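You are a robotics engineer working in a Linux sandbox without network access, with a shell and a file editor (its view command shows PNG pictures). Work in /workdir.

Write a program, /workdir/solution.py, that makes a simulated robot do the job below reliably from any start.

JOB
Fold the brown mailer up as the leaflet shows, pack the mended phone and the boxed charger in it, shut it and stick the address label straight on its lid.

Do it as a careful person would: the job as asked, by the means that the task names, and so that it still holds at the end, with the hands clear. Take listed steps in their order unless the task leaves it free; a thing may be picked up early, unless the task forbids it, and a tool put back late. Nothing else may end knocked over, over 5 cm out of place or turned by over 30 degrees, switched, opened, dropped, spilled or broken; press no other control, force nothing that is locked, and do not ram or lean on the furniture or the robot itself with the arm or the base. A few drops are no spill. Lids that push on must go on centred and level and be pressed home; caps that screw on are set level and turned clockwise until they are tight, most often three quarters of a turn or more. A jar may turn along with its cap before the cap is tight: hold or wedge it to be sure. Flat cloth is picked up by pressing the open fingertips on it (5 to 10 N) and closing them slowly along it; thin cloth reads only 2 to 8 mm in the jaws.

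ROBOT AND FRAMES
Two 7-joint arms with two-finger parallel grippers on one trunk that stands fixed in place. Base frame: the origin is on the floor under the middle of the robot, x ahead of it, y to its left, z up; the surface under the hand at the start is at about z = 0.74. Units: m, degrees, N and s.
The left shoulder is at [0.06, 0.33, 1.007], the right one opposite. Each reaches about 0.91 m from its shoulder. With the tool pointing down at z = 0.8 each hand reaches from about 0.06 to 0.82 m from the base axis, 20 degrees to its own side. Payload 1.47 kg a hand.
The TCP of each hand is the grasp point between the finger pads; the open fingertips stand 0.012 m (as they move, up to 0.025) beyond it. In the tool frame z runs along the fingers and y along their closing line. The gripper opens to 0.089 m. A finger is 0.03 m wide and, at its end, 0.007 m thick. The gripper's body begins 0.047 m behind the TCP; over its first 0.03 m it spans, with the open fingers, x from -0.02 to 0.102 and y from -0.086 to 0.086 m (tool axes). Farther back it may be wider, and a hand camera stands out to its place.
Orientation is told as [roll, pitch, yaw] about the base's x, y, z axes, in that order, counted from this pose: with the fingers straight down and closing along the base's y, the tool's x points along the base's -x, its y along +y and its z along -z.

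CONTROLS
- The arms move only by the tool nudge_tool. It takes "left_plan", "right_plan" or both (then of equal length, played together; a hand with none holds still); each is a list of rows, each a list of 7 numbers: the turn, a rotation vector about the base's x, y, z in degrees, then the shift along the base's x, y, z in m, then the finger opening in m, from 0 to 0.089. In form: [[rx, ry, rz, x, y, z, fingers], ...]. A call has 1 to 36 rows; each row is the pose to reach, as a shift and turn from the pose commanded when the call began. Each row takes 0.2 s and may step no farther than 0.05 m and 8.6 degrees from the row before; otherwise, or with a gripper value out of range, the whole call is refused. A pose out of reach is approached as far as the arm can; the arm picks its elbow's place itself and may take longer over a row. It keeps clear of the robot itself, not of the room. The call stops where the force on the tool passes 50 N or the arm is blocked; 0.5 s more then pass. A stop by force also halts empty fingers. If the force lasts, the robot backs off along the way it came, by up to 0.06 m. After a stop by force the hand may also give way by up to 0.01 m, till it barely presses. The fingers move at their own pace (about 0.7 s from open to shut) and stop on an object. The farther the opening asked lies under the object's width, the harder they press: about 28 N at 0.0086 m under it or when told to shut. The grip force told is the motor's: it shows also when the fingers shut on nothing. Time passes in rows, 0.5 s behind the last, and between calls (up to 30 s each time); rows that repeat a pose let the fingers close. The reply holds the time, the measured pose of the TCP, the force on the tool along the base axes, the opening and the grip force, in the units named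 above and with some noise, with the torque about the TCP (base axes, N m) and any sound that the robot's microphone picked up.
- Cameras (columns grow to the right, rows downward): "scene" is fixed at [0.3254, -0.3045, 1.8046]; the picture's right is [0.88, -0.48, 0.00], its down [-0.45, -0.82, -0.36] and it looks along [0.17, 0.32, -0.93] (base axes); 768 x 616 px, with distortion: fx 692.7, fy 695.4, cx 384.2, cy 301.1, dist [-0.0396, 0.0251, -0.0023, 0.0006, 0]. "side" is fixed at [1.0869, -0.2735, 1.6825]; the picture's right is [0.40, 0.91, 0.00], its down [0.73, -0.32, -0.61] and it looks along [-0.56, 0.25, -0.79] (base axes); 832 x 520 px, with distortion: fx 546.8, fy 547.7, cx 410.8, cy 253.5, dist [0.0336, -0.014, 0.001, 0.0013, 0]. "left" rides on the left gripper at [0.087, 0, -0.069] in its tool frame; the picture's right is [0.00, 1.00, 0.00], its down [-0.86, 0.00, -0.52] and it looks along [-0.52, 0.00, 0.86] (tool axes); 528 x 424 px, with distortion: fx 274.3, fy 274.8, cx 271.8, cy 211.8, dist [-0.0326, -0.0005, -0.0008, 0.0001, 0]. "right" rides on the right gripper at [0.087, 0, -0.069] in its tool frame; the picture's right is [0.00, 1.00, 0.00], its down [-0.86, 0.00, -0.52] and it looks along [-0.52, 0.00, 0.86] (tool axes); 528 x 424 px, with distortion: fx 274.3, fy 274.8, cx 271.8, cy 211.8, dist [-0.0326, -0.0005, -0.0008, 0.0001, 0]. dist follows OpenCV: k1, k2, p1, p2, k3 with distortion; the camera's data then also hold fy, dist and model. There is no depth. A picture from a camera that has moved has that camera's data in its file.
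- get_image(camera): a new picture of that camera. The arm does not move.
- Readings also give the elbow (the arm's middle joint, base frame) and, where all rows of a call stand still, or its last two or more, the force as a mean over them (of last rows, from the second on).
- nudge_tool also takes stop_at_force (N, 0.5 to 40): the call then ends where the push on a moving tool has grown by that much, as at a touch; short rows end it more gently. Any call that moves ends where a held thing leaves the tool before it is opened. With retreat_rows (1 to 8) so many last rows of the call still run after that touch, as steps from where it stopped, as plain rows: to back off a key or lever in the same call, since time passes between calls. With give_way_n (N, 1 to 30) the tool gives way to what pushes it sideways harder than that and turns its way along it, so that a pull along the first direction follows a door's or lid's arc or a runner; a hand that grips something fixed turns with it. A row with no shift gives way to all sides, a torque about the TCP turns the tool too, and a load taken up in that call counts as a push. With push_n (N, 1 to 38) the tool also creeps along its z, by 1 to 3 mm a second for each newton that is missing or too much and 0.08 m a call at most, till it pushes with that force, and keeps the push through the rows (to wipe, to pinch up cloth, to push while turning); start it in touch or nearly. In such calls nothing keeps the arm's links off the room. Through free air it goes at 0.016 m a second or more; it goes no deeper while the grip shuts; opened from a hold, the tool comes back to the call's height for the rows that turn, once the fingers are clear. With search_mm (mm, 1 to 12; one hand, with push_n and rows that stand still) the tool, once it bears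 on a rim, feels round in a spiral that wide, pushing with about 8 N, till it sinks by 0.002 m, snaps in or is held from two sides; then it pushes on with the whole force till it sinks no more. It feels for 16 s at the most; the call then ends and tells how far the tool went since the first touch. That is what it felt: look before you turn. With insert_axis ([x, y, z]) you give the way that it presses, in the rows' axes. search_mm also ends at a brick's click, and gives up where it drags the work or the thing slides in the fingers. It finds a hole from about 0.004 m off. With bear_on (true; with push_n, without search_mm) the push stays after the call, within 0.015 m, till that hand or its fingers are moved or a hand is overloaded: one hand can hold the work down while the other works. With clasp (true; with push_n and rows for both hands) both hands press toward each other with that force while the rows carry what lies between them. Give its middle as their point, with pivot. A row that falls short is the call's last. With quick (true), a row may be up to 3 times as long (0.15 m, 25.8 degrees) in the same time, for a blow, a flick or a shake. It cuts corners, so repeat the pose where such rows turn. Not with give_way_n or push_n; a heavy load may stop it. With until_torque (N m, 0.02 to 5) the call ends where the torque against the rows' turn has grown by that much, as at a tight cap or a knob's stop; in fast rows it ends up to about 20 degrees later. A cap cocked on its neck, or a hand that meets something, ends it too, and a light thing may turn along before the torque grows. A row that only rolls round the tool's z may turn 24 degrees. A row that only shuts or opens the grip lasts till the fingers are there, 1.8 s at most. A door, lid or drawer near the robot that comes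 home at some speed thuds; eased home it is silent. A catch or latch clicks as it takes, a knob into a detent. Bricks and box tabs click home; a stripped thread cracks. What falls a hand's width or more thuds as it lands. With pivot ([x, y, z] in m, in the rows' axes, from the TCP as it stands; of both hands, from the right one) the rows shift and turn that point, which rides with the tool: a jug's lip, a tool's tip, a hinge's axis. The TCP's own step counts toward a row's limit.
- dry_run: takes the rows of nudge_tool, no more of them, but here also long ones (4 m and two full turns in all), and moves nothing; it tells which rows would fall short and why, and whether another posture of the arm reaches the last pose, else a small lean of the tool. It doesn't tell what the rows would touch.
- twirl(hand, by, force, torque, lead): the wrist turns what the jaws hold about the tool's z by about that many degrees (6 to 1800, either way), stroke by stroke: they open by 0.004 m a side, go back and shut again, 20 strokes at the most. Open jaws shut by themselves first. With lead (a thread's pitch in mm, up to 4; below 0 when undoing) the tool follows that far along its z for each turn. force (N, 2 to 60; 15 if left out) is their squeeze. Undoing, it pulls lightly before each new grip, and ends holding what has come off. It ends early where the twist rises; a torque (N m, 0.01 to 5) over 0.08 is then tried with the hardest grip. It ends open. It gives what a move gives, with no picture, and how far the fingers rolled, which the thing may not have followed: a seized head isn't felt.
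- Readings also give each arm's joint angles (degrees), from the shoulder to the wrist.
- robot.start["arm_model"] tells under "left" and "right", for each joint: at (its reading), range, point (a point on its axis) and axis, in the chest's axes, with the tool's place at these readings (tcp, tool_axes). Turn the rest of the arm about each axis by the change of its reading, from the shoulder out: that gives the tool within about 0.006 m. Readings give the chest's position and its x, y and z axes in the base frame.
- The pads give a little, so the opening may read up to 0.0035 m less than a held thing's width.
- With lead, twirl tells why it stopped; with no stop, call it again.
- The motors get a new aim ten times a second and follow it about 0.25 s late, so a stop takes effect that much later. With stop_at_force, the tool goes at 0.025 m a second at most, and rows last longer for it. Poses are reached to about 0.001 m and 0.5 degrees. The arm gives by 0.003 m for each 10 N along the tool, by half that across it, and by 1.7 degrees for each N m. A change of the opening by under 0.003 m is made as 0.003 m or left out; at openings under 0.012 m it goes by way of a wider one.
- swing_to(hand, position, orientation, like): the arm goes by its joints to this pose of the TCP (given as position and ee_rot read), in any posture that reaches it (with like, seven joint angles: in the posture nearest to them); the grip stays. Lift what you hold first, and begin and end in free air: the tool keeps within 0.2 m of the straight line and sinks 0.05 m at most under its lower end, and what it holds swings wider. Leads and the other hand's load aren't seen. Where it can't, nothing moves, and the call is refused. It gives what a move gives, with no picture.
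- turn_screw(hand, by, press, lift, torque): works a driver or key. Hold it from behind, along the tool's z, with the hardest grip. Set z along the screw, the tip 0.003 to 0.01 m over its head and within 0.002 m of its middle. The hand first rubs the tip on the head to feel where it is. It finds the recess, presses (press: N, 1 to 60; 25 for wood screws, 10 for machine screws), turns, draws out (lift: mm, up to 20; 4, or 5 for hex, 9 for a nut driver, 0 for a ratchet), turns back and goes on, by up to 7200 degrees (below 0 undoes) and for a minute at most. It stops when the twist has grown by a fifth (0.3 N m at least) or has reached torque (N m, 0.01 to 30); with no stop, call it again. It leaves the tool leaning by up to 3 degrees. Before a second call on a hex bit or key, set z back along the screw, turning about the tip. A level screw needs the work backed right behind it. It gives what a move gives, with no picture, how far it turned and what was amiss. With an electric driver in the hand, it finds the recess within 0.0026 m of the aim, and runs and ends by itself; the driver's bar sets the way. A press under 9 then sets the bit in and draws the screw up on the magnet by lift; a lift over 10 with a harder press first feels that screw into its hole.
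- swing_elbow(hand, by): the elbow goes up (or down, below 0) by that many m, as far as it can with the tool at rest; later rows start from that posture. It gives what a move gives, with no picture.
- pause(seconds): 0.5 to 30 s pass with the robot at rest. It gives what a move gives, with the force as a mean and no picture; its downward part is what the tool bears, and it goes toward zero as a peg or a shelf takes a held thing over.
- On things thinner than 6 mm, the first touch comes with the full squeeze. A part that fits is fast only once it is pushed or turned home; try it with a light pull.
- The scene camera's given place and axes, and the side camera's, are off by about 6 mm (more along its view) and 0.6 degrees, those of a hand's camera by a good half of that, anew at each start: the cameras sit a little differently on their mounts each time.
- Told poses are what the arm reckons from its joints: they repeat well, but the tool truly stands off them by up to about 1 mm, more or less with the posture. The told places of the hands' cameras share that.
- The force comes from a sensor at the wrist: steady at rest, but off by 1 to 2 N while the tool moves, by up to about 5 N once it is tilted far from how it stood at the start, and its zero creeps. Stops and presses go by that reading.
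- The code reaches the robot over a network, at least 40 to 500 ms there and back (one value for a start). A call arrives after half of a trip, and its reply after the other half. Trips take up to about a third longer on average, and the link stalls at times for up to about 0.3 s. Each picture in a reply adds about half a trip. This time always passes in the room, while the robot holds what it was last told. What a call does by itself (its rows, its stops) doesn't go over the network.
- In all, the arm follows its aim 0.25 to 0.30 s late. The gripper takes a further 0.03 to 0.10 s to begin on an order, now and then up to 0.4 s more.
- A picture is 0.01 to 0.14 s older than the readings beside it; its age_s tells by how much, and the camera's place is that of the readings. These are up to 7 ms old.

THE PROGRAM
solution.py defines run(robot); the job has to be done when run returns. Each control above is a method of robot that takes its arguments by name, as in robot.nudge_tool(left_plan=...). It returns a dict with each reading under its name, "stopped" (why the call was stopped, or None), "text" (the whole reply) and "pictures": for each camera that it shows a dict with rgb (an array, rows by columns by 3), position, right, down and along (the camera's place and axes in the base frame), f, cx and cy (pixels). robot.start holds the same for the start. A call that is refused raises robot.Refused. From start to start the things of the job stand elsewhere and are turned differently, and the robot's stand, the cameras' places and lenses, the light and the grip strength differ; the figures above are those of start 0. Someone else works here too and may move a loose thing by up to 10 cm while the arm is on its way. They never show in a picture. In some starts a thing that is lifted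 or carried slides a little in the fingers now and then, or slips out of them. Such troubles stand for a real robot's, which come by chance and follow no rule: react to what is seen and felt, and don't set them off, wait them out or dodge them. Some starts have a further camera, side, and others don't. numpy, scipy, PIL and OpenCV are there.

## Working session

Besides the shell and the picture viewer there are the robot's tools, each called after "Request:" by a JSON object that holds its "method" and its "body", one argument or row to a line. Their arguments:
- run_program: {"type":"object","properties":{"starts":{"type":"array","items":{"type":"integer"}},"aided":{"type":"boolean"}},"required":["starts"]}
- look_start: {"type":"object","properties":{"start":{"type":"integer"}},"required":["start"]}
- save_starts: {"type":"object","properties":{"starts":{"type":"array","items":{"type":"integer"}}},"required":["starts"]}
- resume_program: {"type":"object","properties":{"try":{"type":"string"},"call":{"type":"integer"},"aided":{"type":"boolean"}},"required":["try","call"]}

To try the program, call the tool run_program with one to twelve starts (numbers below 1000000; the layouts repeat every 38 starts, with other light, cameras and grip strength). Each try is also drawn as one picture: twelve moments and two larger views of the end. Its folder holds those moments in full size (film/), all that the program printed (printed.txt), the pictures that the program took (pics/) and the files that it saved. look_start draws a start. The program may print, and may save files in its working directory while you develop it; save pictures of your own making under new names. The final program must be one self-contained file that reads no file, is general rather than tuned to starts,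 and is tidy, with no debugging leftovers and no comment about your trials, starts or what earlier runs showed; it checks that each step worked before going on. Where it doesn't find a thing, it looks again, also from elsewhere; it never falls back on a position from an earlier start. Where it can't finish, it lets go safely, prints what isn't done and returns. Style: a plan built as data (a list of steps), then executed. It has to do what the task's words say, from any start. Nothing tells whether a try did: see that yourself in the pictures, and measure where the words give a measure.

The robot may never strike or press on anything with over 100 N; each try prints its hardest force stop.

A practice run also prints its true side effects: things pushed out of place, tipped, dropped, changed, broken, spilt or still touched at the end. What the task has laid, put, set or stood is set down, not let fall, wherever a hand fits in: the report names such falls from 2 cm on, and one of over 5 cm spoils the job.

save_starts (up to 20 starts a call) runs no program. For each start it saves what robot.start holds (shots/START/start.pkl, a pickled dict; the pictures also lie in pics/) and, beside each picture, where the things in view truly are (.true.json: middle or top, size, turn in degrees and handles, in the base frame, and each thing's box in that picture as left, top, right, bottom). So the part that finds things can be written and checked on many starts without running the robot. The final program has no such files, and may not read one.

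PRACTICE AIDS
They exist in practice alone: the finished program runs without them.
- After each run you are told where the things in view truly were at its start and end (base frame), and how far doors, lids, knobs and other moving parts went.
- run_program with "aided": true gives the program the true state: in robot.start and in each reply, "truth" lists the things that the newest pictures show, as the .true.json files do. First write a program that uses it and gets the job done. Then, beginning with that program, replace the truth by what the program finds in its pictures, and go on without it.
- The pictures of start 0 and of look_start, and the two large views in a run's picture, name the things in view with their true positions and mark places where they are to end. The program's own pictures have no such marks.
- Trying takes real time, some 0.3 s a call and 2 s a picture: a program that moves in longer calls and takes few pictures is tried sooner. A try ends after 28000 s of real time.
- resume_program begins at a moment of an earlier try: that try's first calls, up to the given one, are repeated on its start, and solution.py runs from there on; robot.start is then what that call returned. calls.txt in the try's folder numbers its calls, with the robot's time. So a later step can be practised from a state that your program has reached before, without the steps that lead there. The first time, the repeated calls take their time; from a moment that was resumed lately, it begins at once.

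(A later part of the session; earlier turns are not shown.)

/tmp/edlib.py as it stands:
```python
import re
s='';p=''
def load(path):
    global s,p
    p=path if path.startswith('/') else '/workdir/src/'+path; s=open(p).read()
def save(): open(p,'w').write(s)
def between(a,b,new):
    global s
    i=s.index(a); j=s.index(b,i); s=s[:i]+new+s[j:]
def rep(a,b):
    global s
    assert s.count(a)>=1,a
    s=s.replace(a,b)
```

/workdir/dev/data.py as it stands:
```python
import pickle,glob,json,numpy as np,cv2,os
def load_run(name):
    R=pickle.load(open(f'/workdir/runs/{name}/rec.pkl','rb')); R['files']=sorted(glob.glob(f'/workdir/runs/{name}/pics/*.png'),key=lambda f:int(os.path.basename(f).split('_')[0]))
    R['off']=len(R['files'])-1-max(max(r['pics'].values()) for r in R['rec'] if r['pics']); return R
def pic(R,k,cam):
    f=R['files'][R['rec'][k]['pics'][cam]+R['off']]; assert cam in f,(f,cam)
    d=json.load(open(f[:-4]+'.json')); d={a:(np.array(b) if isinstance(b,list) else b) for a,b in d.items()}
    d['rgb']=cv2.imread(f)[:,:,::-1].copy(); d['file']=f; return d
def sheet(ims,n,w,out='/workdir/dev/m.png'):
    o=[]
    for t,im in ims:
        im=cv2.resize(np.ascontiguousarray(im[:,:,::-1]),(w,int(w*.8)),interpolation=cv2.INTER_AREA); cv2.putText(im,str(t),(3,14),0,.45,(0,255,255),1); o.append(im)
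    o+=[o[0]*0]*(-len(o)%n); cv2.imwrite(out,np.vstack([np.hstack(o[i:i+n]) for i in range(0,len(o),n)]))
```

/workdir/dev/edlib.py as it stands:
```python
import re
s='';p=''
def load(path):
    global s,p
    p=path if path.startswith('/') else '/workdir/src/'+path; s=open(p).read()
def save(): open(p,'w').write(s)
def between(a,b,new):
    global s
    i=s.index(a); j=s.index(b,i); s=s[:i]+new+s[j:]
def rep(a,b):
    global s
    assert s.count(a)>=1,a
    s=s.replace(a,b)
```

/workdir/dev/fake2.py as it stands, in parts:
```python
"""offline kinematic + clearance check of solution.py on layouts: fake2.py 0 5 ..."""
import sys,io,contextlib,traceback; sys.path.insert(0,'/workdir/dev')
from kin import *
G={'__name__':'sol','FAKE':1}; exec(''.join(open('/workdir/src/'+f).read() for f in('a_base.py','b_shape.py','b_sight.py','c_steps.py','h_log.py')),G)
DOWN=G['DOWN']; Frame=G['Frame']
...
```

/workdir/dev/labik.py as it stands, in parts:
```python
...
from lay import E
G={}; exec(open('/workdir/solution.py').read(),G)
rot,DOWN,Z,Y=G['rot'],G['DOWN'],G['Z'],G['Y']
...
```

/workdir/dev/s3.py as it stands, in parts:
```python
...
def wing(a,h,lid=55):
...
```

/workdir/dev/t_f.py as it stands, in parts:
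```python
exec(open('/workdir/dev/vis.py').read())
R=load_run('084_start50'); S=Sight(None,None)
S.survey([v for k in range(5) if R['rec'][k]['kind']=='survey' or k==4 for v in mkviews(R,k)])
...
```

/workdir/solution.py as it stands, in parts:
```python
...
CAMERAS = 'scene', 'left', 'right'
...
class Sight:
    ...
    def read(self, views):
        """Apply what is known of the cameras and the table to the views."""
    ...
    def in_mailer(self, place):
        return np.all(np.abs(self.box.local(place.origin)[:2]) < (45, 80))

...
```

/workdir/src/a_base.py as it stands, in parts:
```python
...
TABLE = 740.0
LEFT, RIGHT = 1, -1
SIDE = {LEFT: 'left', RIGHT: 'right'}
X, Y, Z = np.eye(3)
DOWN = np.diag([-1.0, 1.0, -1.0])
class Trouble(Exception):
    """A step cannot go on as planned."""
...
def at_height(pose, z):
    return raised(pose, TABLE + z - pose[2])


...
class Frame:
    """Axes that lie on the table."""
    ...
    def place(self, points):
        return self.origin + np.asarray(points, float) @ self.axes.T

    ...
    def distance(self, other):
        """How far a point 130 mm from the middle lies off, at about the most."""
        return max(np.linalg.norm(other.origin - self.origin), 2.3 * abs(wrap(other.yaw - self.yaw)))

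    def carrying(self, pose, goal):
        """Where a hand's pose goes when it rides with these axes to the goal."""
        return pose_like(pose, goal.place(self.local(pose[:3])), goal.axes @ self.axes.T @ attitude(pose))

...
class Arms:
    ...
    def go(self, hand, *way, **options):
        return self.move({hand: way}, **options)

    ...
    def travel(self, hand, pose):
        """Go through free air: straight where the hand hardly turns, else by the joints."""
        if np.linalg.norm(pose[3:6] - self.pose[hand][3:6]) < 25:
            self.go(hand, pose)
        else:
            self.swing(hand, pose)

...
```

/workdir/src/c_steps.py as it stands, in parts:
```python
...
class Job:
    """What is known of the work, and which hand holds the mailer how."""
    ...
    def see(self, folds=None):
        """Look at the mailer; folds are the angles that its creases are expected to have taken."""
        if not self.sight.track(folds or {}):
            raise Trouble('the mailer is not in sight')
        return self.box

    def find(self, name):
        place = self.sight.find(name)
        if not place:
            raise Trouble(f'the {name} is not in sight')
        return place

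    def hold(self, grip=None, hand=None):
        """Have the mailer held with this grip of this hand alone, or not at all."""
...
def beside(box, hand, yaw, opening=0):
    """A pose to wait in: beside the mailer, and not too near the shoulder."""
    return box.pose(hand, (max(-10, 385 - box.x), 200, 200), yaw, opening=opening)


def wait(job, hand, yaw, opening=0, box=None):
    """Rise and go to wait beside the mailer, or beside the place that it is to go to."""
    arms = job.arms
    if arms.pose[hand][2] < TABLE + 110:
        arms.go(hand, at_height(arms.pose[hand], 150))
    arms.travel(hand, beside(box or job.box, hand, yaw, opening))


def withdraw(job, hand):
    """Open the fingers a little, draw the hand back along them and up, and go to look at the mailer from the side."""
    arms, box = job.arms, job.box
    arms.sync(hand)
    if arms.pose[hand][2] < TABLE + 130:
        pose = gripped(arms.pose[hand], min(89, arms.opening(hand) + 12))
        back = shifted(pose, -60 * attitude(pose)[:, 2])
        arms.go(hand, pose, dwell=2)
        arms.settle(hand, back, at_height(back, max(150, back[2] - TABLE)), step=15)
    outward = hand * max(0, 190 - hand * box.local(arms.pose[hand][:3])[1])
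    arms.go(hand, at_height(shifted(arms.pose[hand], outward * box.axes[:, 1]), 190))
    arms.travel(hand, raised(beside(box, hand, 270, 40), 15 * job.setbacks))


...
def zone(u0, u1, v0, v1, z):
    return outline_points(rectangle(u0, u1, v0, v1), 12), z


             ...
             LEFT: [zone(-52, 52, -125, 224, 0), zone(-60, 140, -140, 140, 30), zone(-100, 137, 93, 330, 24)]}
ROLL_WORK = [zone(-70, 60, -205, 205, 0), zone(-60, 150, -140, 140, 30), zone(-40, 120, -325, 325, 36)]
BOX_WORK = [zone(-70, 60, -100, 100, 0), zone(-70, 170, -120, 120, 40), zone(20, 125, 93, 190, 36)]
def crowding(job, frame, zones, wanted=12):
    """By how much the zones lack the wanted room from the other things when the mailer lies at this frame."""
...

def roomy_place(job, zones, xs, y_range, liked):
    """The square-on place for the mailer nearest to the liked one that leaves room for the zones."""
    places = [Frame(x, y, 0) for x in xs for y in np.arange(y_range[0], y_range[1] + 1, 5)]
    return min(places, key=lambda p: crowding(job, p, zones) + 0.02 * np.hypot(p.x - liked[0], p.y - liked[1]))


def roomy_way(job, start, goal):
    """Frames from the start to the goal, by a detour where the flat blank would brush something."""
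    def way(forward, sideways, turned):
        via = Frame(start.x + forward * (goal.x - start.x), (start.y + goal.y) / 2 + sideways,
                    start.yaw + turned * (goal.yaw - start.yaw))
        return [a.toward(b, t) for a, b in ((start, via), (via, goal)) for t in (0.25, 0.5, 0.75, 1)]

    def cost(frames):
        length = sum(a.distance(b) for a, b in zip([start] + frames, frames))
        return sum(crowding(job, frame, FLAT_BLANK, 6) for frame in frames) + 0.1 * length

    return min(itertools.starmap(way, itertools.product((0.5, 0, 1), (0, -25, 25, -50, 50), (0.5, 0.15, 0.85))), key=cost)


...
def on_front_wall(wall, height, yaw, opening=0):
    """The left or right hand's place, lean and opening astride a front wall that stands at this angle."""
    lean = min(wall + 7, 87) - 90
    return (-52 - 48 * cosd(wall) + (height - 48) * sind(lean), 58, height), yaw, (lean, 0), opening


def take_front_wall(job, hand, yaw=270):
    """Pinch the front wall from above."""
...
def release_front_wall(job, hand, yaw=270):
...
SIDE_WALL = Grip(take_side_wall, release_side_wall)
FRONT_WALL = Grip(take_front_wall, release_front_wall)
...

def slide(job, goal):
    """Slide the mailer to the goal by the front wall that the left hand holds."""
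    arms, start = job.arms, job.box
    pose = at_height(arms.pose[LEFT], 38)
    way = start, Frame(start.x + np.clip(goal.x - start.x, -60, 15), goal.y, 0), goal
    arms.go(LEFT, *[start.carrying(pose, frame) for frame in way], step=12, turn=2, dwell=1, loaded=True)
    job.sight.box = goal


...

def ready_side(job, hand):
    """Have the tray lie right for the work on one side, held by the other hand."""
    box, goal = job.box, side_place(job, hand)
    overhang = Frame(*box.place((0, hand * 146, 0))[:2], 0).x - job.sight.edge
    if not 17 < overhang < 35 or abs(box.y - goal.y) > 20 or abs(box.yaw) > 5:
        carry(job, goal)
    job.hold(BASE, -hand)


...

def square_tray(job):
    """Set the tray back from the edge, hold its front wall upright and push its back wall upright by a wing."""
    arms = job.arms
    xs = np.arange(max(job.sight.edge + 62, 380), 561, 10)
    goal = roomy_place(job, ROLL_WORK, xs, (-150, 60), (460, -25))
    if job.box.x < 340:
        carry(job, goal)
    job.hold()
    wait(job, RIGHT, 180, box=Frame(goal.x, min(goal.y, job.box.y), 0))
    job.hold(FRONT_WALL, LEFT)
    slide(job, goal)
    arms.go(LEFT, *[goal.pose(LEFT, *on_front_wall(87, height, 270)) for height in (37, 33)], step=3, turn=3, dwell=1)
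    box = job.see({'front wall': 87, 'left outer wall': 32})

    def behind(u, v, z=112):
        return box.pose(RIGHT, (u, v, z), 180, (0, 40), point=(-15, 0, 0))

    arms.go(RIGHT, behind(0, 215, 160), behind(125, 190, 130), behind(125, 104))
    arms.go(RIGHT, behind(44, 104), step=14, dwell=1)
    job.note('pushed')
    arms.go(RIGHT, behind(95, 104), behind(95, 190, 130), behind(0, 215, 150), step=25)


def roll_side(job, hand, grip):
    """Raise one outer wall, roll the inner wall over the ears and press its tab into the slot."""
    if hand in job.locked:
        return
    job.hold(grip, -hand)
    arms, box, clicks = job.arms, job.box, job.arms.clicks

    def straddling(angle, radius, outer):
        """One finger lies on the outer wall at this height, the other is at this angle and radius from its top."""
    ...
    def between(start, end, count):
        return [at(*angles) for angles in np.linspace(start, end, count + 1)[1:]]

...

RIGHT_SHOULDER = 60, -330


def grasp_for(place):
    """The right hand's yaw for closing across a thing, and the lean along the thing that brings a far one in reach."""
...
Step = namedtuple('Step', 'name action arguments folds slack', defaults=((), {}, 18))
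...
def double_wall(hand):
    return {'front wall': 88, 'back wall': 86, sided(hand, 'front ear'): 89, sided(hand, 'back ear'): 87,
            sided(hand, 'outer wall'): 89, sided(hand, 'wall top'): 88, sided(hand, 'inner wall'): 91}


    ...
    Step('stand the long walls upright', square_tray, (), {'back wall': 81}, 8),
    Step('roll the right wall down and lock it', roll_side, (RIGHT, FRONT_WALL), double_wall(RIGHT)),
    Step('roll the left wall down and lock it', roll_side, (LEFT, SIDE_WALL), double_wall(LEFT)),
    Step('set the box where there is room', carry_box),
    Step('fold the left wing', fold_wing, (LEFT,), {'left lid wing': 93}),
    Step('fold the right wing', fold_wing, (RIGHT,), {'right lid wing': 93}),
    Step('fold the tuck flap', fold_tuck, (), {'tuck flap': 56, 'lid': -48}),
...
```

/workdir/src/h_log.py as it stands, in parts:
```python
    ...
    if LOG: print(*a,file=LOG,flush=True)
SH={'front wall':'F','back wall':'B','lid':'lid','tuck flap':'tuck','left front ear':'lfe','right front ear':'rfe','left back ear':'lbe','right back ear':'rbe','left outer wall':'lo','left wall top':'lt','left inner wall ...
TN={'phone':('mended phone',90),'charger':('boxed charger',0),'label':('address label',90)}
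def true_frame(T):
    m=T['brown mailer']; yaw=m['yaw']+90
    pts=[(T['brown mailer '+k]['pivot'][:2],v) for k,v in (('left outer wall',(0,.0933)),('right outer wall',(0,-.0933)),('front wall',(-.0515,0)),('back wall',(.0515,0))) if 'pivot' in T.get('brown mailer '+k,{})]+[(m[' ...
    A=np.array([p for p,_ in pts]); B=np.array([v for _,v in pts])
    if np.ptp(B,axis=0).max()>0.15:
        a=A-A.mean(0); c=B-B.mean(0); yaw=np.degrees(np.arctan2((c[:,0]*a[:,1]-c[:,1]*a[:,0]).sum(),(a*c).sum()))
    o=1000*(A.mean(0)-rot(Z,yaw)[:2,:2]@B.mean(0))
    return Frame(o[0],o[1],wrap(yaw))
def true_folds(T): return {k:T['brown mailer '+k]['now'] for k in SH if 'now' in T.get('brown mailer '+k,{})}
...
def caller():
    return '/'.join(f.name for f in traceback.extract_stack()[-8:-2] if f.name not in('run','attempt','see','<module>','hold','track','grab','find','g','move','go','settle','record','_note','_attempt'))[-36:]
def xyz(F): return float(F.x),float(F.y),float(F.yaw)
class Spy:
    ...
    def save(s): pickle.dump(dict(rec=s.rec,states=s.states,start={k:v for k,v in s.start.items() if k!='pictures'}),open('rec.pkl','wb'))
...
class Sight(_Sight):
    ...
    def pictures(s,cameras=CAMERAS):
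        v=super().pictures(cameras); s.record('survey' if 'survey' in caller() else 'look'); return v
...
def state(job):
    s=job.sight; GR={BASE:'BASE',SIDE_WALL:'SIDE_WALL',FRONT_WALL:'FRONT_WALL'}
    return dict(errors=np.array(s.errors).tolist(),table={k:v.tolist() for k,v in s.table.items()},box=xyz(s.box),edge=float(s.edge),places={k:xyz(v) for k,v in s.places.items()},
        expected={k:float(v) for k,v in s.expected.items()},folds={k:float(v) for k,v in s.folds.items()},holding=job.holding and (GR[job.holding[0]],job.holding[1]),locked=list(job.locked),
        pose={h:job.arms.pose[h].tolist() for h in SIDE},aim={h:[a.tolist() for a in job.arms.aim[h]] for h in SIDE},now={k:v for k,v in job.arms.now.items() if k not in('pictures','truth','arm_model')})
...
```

```bash
cd /workdir; python3 dev/fake2.py 26 32 3 34 37 0 30 7 -v 2>/dev/null | cut -c1-420
```

```text
== layout 26 edge 330 time 673 [(457, -86), (408, -45), (356, 18), (356, -20), (392, -150), (500, -100)] []
== layout 32 edge 330 time 673 [(457, -69), (408, -20), (356, 18), (356, -135), (392, -140), (500, -60)] []
== layout 3 edge 330 time 683 [(496, -91), (408, -20), (356, 2), (356, -185), (392, -150), (520, -55)] []
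style 34 10 40 [ 73.  -3.   0. 159. 121. -60.  55.] [ 64.  31.   0. 105. 113. -55.  26.]
== layout 34 edge 330 time 675 [(473, -90), (408, -55), (356, -18), (356, -155), (522, -125), (500, -25)] []
== layout 37 edge 380 time 664 [(590, -112), (458, -20), (406, -5), (442, -150), (500, -70)] []
style 0 -10 40 [ -4. -29.   0. 165. 101.  18. -19.] [ 62.  16.   0. 130.  83. -36.  53.]
== layout 0 edge 330 time 676 [(498, 43), (408, -20), (356, 18), (356, -75), (452, -75), (500, -25)] []
style 30 30 40 [ 60.   1.   0. 161. 100. -58.  47.] [ 64.  55.   0.  67. 124. -81.   9.]
== layout 30 edge 280 time 698 [(440, -139), (358, -55), (306, 20), (306, -170), (380, -150), (500, -45)] []
== layout 7 edge 280 time 698 [(442, -85), (358, -20), (306, 40), (306, -40), (390, -150), (500, -40)] []
carry:1022/wait:811 swing lid 3:0 right 30:0 right 7:0 right
lay_label:1494 other 30:-14 right
lay_label:1496 other 30:-14 left
roll_side:1197/release_front_wall:967 J7 26:175 l[  8  31  52 120 -39  45 175] 32:175 l[  5  31  54 121 -40  45 175] 3:175 l[  8  31  52 120 -39  45 175] 34:170 l[ -8  54  66 102 -59  63 170]
roll_side:1197/release_front_wall:968 J7 26:175 l[  8  31  53 120 -39  46 175] 32:175 l[  5  31  55 121 -40  45 175] 3:175 l[  8  31  52 120 -39  45 175] 34:170 l[ -8  54  66 102 -59  63 170]
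roll_side:1197/release_front_wall:969 J7 26:175 l[  1  31  61 119 -39  50 175] 32:175 l[ -2  30  63 121 -40  50 175] 3:175 l[  2  30  60 119 -39  50 175]
roll_side:1197/release_front_wall:969 wall 26:459 l[-42  62 110 120 -56  91 174] 32:467 l[-45  59 110 122 -54  89 172] 3:431 l[-53  37 107 123 -37  73 160]
roll_side:1216 J7 26:174 l[-42  62 110 120 -56  91 174] 32:172 l[-45  59 110 122 -54  89 172]
roll_side:1216 swing low 26:-20 left 32:-21 left 3:-47 left 34:-79 left
roll_side:1216 wall 26:459 l[-42  62 110 120 -56  91 174] 32:467 l[-45  59 110 122 -54  89 172] 3:431 l[-53  37 107 123 -37  73 160]
square_tray:1179/take_front_wall:955 J7 32:175 l[ 53  13  10 133 -26  31 175] 3:175 l[ 61  19   6 123 -23  35 175] 34:175 l[ 57  15   8 129 -25  33 175] 0:173 l[ 36   5  23 145 -28  27 173] 30:173 l[ 52  16  10 128 -26  32 173] 7:171 l[ 52  17   9 127 -25  32 171]
square_tray:1179/take_front_wall:956 J7 32:175 l[ 53  13  10 133 -26  31 175] 3:175 l[ 61  20   5 123 -23  35 175] 34:175 l[ 57  16   8 129 -25  32 175] 0:173 l[ 36   5  23 145 -28  27 173] 30:173 l[ 52  17  10 128 -26  32 173] 7:171 l[ 52  17   9 127 -25  32 171]
square_tray:1179/take_front_wall:958 J7 30:173 l[ 52  17  10 128 -26  32 173] 7:172 l[ 52  18   9 127 -25  32 172]
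square_tray:1180/slide:1015 J7 26:175 l[ 29   8  30 141 -30  29 175] 32:175 l[ 53  13  10 133 -26  31 175] 3:175 l[ 61  19   6 123 -23  35 175] 34:175 l[ 57  15   8 129 -25  33 175] 37:174 l[ 34  21  25 123 -34  35 174] 0:173 l[ 36   5  23 145 -27  27 173] 30:173 l[ 52  16  10 128 -26  32 173] 7:171 l[ 52  17   9 127 -25  32 171]
square_tray:1181 J7 26:175 l[ 33  20  28 125 -32  36 175] 32:175 l[ 30  19  30 127 -33  35 175] 3:175 l[ 33  20  28 126 -32  36 175] 34:175 l[ -2  42  56 110 -57  51 175] 37:170 l[ 29  24  27 120 -33  37 170]
```

```bash
cd /workdir; cat > /tmp/e.py <<'EOF'
import sys; sys.path.insert(0,'/workdir/dev')
import edlib as E
from edlib import load,rep,between,save
load('c_steps.py')
between("def wait(job","def withdraw",'''def wait(job, hand, yaw, opening=0):
    """Rise and go to wait beside the mailer."""
    arms = job.arms
    if arms.pose[hand][2] < TABLE + 110:
        arms.go(hand, at_height(arms.pose[hand], 150))
    arms.travel(hand, beside(job.box, hand, yaw, opening))


def make_way(job, hand, yaw, goal):
    """Wait clear of the mailer's way to the goal."""
    wait(job, hand, yaw)
    job.arms.go(hand, beside(Frame(goal.x, hand * max(hand * goal.y, hand * job.box.y), 0), hand, yaw))


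''')
between("def slide(job","def ready_side",'''def slide(job, hand, goal):
    """Slide the mailer to the goal by the front wall that the hand holds."""
    arms, start = job.arms, job.box
    pose = at_height(arms.pose[hand], 38)
    way = start, Frame(start.x + np.clip(goal.x - start.x, -60, 15), goal.y, 0), goal
    arms.go(hand, *[start.carrying(pose, frame) for frame in way], step=12, turn=2, dwell=1, loaded=True)
    job.sight.box = goal


def carry(job, goal):
    """Take the mailer by its front wall, slide it to the goal and let go."""
    job.hold()
    make_way(job, RIGHT, 100, goal)
    take_front_wall(job, LEFT, 90)
    slide(job, LEFT, goal)
    release_front_wall(job, LEFT, 90)
    if job.see().distance(goal) > 12:
        raise Trouble('the mailer is not where it was slid to')


''')
between("def square_tray","def roll_side",'''def square_tray(job):
    """Set the tray back from the edge, hold its front wall upright and push its back wall upright by a wing."""
    arms = job.arms
    xs = np.arange(max(job.sight.edge + 62, 380), 561, 10)
    goal = roomy_place(job, ROLL_WORK, xs, (-150, 30), (460, -25))
    if job.box.x < 340 and job.box.y > -70:
        carry(job, goal)
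    job.hold()
    make_way(job, LEFT, 180, goal)
    job.hold(FRONT_WALL, RIGHT)
    slide(job, RIGHT, goal)
    arms.go(RIGHT, *[goal.pose(RIGHT, *on_front_wall(87, height, 270)) for height in (37, 33)], step=3, turn=3, dwell=1)
    box = job.see({'front wall': 87, 'right outer wall': 32})

    def behind(u, v, z=112):
        return box.pose(LEFT, (u, v, z), 180, (0, 40), point=(-15, 0, 0))

    arms.go(LEFT, behind(0, 215, 160), behind(125, 190, 130), behind(125, 104))
    arms.go(LEFT, behind(44, 104), step=14, dwell=1)
    job.note('pushed')
    arms.go(LEFT, behind(95, 104), behind(95, 190, 130), behind(0, 215, 150), step=25)


''')
rep('''    Step('roll the right wall down and lock it', roll_side, (RIGHT, FRONT_WALL), double_wall(RIGHT)),
    Step('roll the left wall down and lock it', roll_side, (LEFT, SIDE_WALL), double_wall(LEFT)),
''','''    Step('roll the left wall down and lock it', roll_side, (LEFT, FRONT_WALL), double_wall(LEFT)),
    Step('roll the right wall down and lock it', roll_side, (RIGHT, SIDE_WALL), double_wall(RIGHT)),
''')
save()
EOF
python3 /tmp/e.py; src/mk h_log.py; dev/fk | grep -v ^style
```

```text
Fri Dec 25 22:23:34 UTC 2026
crease_back_wall:1061/drag_blank:1007 drag brush 18:15 11:9
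crease_back_wall:1061/drag_blank:1008 J7 22:170
lay_label:1500 other 30:-14
lay_label:1502 other 30:-14
make_way:816/wait:811 swing lid 20:0 30:0
square_tray:1185/take_front_wall:961 J4 20:181 30:181 32:178 34:180 3:181
square_tray:1185/take_front_wall:961 reach 20:11 30:7
square_tray:1185/take_front_wall:962 J4 20:181 30:181 32:178 34:180 3:181
square_tray:1185/take_front_wall:962 reach 20:11 30:7
square_tray:1186/slide:1021 J4 20:181 26:177 30:181 32:178 34:180 3:181
square_tray:1186/slide:1021 reach 20:11 30:7
stand_back_wall:1106 reach 17:3
```

```bash
cd /workdir; cat > /tmp/e.py <<'EOF'
import sys; sys.path.insert(0,'/workdir/dev')
import edlib as E
from edlib import load,rep,between,save
load('c_steps.py')
rep("RIGHT_SHOULDER = 60, -330\n\n\n","")
between("def roomy_place","def roomy_way",'''def roomy_place(job, zones, xs, y_range, liked, allowed=bool):
    """The square-on place for the mailer nearest to the liked one that leaves room for the zones."""
    places = [Frame(x, y, 0) for x in xs for y in np.arange(y_range[0], y_range[1] + 1, 5)]
    return min(filter(allowed, places), key=lambda p: crowding(job, p, zones) + 0.02 * np.hypot(p.x - liked[0], p.y - liked[1]))


''')
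rep('''def square_tray(job):''','''def handy(box):
    """Whether the right hand can hold the front wall with its camera turned outward."""
    ahead, inward = box.place((-55, -58, 0))[:2] - RIGHT_SHOULDER
    return np.hypot(ahead, inward) > 315 and inward < 1.1 * ahead


def square_tray(job):''')
rep('''(-150, 30), (460, -25))
    if job.box.x < 340 and job.box.y > -70:''','''(-190, 60), (460, -25), handy)
    job.note(f'style room {goal.x} {goal.y} {crowding(job, goal, ROLL_WORK):.0f} {handy(job.box)}')
    if not handy(job.box):''')
save()
load('a_base.py')
rep("X, Y, Z = np.eye(3)","RIGHT_SHOULDER = 60, -330\nZ = np.array([0.0, 0.0, 1.0])")
save()
EOF
python3 /tmp/e.py; grep -nE '\b[XY]\b' src/[abc]_*.py; sed -i "s/    if G\['G_STYLES'\] and not.*/    print('style',n,f.sight.trail[-4:],[t[6:26] for t in G['G_STYLES'][-2:]])/" dev/fake2.py; src/mk h_log.py; dev/fk
```

```text
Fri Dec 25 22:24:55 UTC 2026
style 0 [(356, 18), (356, -75), (452, -75), (500, -25)] ['room 452 -75 0 False', '-10 40 [ -4. -29.   ']
style 2 [(456, -28), (456, -125), (492, -120), (495, -25)] ['room 492 -120 0 True', '0 40 [ 18.  -2.   0.']
style 4 [(508, 30), (456, 28), (492, -25), (495, -25)] ['room 492 -25 0 True', '0 40 [ 14.  19.   0.']
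style 6 [(406, -5), (406, -80), (442, -125), (500, -25)] ['room 442 -125 0 True', '0 40 [ 38.   7.   0.']
style 8 [(508, -65), (456, -28), (492, -25), (495, -25)] ['room 492 -25 0 True', '0 40 [  20.   11.   ']
style 10 [(356, 18), (356, -35), (432, -55), (500, -25)] ['room 432 -55 0 True', '0 40 [ 36.  -3.   0.']
style 12 [(558, -110), (506, -50), (542, -25), (545, -25)] ['room 542 -25 0 True', '0 40 [ -1.  17.   0.']
style 14 [(406, -5), (406, -30), (462, -125), (500, -25)] ['room 462 -125 0 True', '0 40 [ 17.  -5.   0.']
style 16 [(356, 18), (356, -25), (442, -20), (500, -25)] ['room 442 -20 0 True', '20 60 [ 20. -15.   0']
style 18 [(306, 40), (306, -40), (390, -25), (500, -15)] ['room 390 -25 0 False', '0 40 [-29. -13.   0.']
style 20 [(306, 10), (306, -180), (560, -85), (500, -25)] ['room 560 -85 26 Fals', '0 40 [ 64.   9.   0.']
style 22 [(306, 40), (306, -40), (460, -135), (500, -25)] ['room 460 -135 0 Fals', '10 40 [ 44.  -6.   0']
style 24 [(458, 10), (406, 5), (462, -25), (500, -25)] ['room 462 -25 0 True', '10 40 [ 13.  -8.   0']
style 26 [(356, 18), (356, -20), (392, -65), (500, -100)] ['room 392 -65 15 True', '0 40 [  39.   -3.   ']
style 28 [(306, 40), (306, -40), (420, -25), (500, -25)] ['room 420 -25 0 False', '20 40 [ 22.  -6.   0']
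style 30 [(306, 20), (306, -170), (420, -180), (500, -45)] ['room 420 -180 0 Fals', '30 40 [ 60.   1.   0']
style 32 [(356, 18), (356, -135), (412, -155), (500, -60)] ['room 412 -155 0 Fals', '0 40 [ -2. -17.   0.']
style 34 [(356, -18), (356, -155), (522, -125), (500, -25)] ['room 522 -125 0 Fals', '10 40 [ 73.  -3.   0']
style 36 [(458, -20), (406, -5), (462, -25), (500, -25)] ['room 462 -25 0 True', '0 40 [  2.   2.   0.']
style 1 [(458, -40), (406, -5), (442, -45), (470, -55)] ['room 442 -45 6 True', '0 40 [  32.    5.   ']
style 3 [(356, 2), (356, -185), (422, -190), (520, -55)] ['room 422 -190 15 Fal', '0 40 [  39.  -14.   ']
style 5 [(508, -20), (456, -22), (492, -25), (495, -25)] ['room 492 -25 0 True', '0 40 [ 20.  22.   0.']
style 7 [(306, 40), (306, -40), (380, -100), (500, -40)] ['room 380 -100 32 Fal', '0 40 [  12.  -26.   ']
style 9 [(306, 40), (306, -40), (410, -30), (500, -25)] ['room 410 -30 0 False', '-10 40 [-44. -31.   ']
style 11 [(406, 10), (406, -30), (442, 45), (500, -25)] ['room 442 45 33 True', '0 40 [ 35.  13.   0.']
style 13 [(458, -20), (406, -5), (442, -25), (500, -25)] ['room 442 -25 0 True', '0 40 [ 25.   3.   0.']
style 15 [(508, 35), (456, 28), (492, -40), (495, -25)] ['room 492 -40 5 True', '0 40 [-14.   3.   0.']
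style 17 [(558, -50), (506, -50), (542, -25), (545, -25)] ['room 542 -25 0 True', '0 40 [-10.   7.   0.']
style 19 [(406, -5), (406, -75), (442, -60), (500, -25)] ['room 442 -60 34 True', '10 40 [-11.  -7.   0']
style 21 [(306, 40), (306, -45), (380, -75), (500, -25)] ['room 380 -75 40 Fals', '0 40 [-28. -20.   0.']
style 23 [(456, -28), (456, -130), (492, -125), (495, -25)] ['room 492 -125 0 True', '0 40 [ 26.  -8.   0.']
style 25 [(306, 40), (306, -40), (380, -50), (500, -25)] ['room 380 -50 1 False', '10 40 [ 38.  -2.   0']
style 27 [(456, -28), (456, -145), (492, -5), (495, -25)] ['room 492 -5 31 True', '0 40 [  1.   1.   0.']
style 29 [(406, 40), (406, -35), (462, -30), (500, -25)] ['room 462 -30 0 True', '-10 40 [-13. -26.   ']
style 31 [(458, -20), (406, -5), (442, -60), (500, -25)] ['room 442 -60 0 True', '0 40 [ 32.   7.   0.']
style 33 [(456, -12), (456, -60), (492, -65), (495, -25)] ['room 492 -65 0 True', '0 40 [-24.  -7.   0.']
style 35 [(356, 18), (356, -20), (402, -25), (500, -25)] ['room 402 -25 0 True', '10 40 [ -7.  -5.   0']
style 37 [(458, -20), (406, -5), (442, -190), (500, -70)] ['room 442 -190 6 True', '0 40 [ 35.   3.   0.']
crease_back_wall:1062/drag_blank:1008 drag brush 18:15 11:9
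crease_back_wall:1062/drag_blank:1009 J7 22:170
lay_label:1505 other 30:-14
lay_label:1507 other 30:-14
stand_back_wall:1107 reach 17:3
```

```bash
cd /workdir; python3 - <<'EOF'
import sys; sys.path.insert(0,'/workdir/dev')
import edlib as E
from edlib import load,rep,between,save
load('c_steps.py')
rep("ROLL_WORK = [zone(-70, 60, -205, 205, 0), zone(-60, 150, -140, 140, 30), zone(-40, 120, -325, 325, 36)]",
"ROLL_WORK = [zone(-70, 60, -150, 150, 0), zone(-60, 150, -140, 140, 30), zone(-55, 55, -215, 215, 30), zone(-25, 60, -325, 325, 36)]")
save()
EOF
src/mk h_log.py; dev/fk | sed -e 's/\[(.*room/ /' -e "s/', '.*//" | tr '\n' ';'
```

```text
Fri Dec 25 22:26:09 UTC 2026
style 0   462 -70 0 False;style 2   492 -25 0 True;style 4   492 -25 0 True;style 6   462 -25 0 True;style 8   492 -25 0 True;style 10   432 -30 0 True;style 12   542 -25 0 True;style 14   462 -25 0 True;style 16   462 -25 0 True;style 18   460 35 0 False;style 20   530 -130 0 Fals;style 22   400 -30 0 False;style 24   462 -25 0 True;style 26   422 -50 0 True;style 28   430 -25 0 False;style 30   420 -170 0 Fals;style 32   402 -25 0 False;style 34   552 -25 0 False;style 36   462 -25 0 True;style 1   452 -25 0 True;style 3   392 -105 0 Fals;style 5   492 -25 0 True;style 7   400 -25 0 False;style 9   440 -25 0 False;style 11   462 -20 0 True;style 13   462 -25 0 True;style 15   492 -15 0 True;style 17   542 -25 0 True;style 19   452 -25 0 True;style 21   410 -60 0 False;style 23   492 -125 0 True;style 25   430 -55 0 False;style 27   492 -25 0 True;style 29   462 -25 0 True;style 31   462 -25 0 True;style 33   492 -30 0 True;style 35   462 -25 0 True;style 37   462 -25 0 True;carry:1028/release_side_wall:943 wall 22:431 7:431;crease_back_wall:1062/drag_blank:1008 drag brush 18:15 11:9;crease_back_wall:1062/drag_blank:1009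 J7 22:170;lay_label:1505 other 30:-14;lay_label:1507 other 30:-14;roll_side:1253 hit6 20:5;roll_side:1259 hit6 20:4;stand_back_wall:1107 reach 17:3;take_front_wall:956/wait:812 wall 22:431 7:431;take_side_wall:929/wait:812 wall 7:430;
```

```bash
cd /workdir; sed -i 's/zone(-55, 55, -215, 215, 30)/zone(-55, 55, -215, 215, 15)/' src/c_steps.py; src/mk h_log.py; mkdir -p /tmp/smoke; cd /tmp/smoke; cat > s.py <<'EOF'
import sys; sys.path.insert(0,'/workdir/dev')
from data import *
exec(open('/workdir/solution.py').read())
R=load_run('084_start50')
class Rb:
    class Refused(Exception): pass
    start={**R['start'],**R['rec'][0]['now']}; k=0
    def get_image(s,camera): return dict(pictures={camera:pic(R,s.k,camera)},truth=list(R['rec'][s.k]['truth'].values()))
rb=Rb(); job=Job(Spy(rb)); S=job.sight
def at(k): rb.k=k; job.arms.now=R['rec'][k]['now']
def survey():
    V=[]
    for k in range(5): at(k); V+=S.pictures([c for c in CAMERAS if c in R['rec'][k]['pics']])
    S.survey(V)
survey(); at(5); job.see(); pickle.dumps(state(job))
S.expected.update(true_folds(R['rec'][68]['truth'])); S.expected.update({'right outer wall':45,'right wall top':44,'right inner wall':65,'right lid wing':94,'right back ear':85,'right front ear':88}); S.box=true_frame(R['rec'][68]['truth'])
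at(69); job.see()
at(70); S.places['phone']=S.box; print(S.in_mailer(job.find('phone'))); print(S.in_mailer(job.find('charger')))
at(74); print(S.in_mailer(job.find('charger'))); print(S.find('label')); job.note('near'); job.note('x')
EOF
python3 s.py; cat log.txt
```

```text
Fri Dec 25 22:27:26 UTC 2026
True
False
True
<__main__.Frame object at 0x7f891ca0ce50>
  4   30s survey [survey/pictures] 1092/1115 s0.60 s0.78 s0.74 s0.78 edge 479.5{'board': [758.0, -417.0, -146.0], 'feeder': [785.0, 274.0, -23.0], 'phone': [788.0, -460.0, -56.0], 'charger': [723.0, -364.0, -146.0]} 586 -29 4.3 e(0.6 -0.1 -0.2)  | l 36 171 190 F-0 0 -0 o88.9 | r 11 -168 190 F0 0 0 o88.9
  5   38s track [pictures] 438/445  586 -29 4.3 e(0.5 -0.3 -0.2)  | l 1 161 190 F0 0 0 o88.9 | r -22 -159 190 F0 -0 0 o88.9
  6  797s track [pictures] 232/238  541 -13 -4.0 e(0.1 -0.0 -0.1) F=90 B=88 lid=-46 tuck=57 rfe=88 lbe=89 rbe=85 lo=90 lt=79 li=100 ri=65 lw=94 rw=94  | l -31 215 170 F0 -0 1 o88.9 | r 5 -12 84 F-1 -0 -2 o58.1
  7  810s find [pictures] s0.43 phone [543.0, -11.0, -94.0] e(-0.1 0.6 -0.2) true [0.542, -0.011, 0.751] y176.0 t0 z[0.743, 0.759] 541 -13 -3.7 e(-0.3 -0.3 -0.4) lfe=89 rfe=88 lbe=89 rbe=84 lo=90 lt=79 li=100 ro=49 rt=44 ri=65 lw=94 rw=94  | l -31 215 170 F0 -0 1 o88.9 | r -25 -200 161 F-1 -0 -1 o65.5
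  8  810s find [pictures] s0.74 charger [723.0, -363.0, -146.0] e(-0.6 -1.0 -0.3) true [0.723, -0.364, 0.756] y-146.0 t0 z[0.746, 0.766] 541 -13 -3.7 e(-0.3 -0.3 -0.4) lfe=89 rfe=88 lbe=89 rbe=84 lo=90 lt=79 li=100 ro=49 rt=44 ri=65 lw=94 rw=94  | l -31 215 170 F0 -0 1 o88.9 | r -25 -200 161 F-1 -0 -1 o65.5
  9  846s find [pictures] s0.41 s0.80 charger [542.0, -13.0, -94.0] e(0.3 0.5 0.3) true [0.541, -0.013, 0.769] y-94.0 t0 z[0.759, 0.779] 541 -13 -3.7 e(-0.3 -0.3 -0.4) lid=-46 rfe=88 lbe=89 rbe=84 lo=90 lt=79 li=100 ro=49 rt=44 ri=65 lw=94 rw=94  | l -21 230 170 F0 -0 1 o88.9 | r -24 -199 156 F-0 -0 -0 o44.1
 10  846s find [pictures] s0.75 s0.72 label [741.0, 291.0, -23.0] e(1.3 -0.2 0.2) true [0.74, 0.292, 0.815] y-113.0 t0 z[0.815, 0.816] 541 -13 -3.7 e(-0.3 -0.3 -0.4) lid=-46 rfe=88 lbe=89 rbe=84 lo=90 lt=79 li=100 ro=49 rt=44 ri=65 lw=94 rw=94  | l -21 230 170 F0 -0 1 o88.9 | r -24 -199 156 F-0 -0 -0 o44.1
 11  846s note []  near label [0.74, 0.292, 0.815] y-113.0 t0 541 -13 -3.7 e(-0.3 -0.3 -0.4) lid=-46 rfe=88 lbe=89 rbe=84 lo=90 lt=79 li=100 ro=49 rt=44 ri=65 lw=94 rw=94  | l -21 230 170 F0 -0 1 o88.9 | r -24 -199 156 F-0 -0 -0 o44.1
      x  | l -21 230 170 F0 -0 1 o88.9 | r -24 -199 156 F-0 -0 -0 o44.1
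```

```bash
cd /workdir; sed -i "s/'record','_note','_attempt')/'record','_note','_attempt','pictures')/" src/h_log.py; src/mk h_log.py
```

```text
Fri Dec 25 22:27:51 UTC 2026
```

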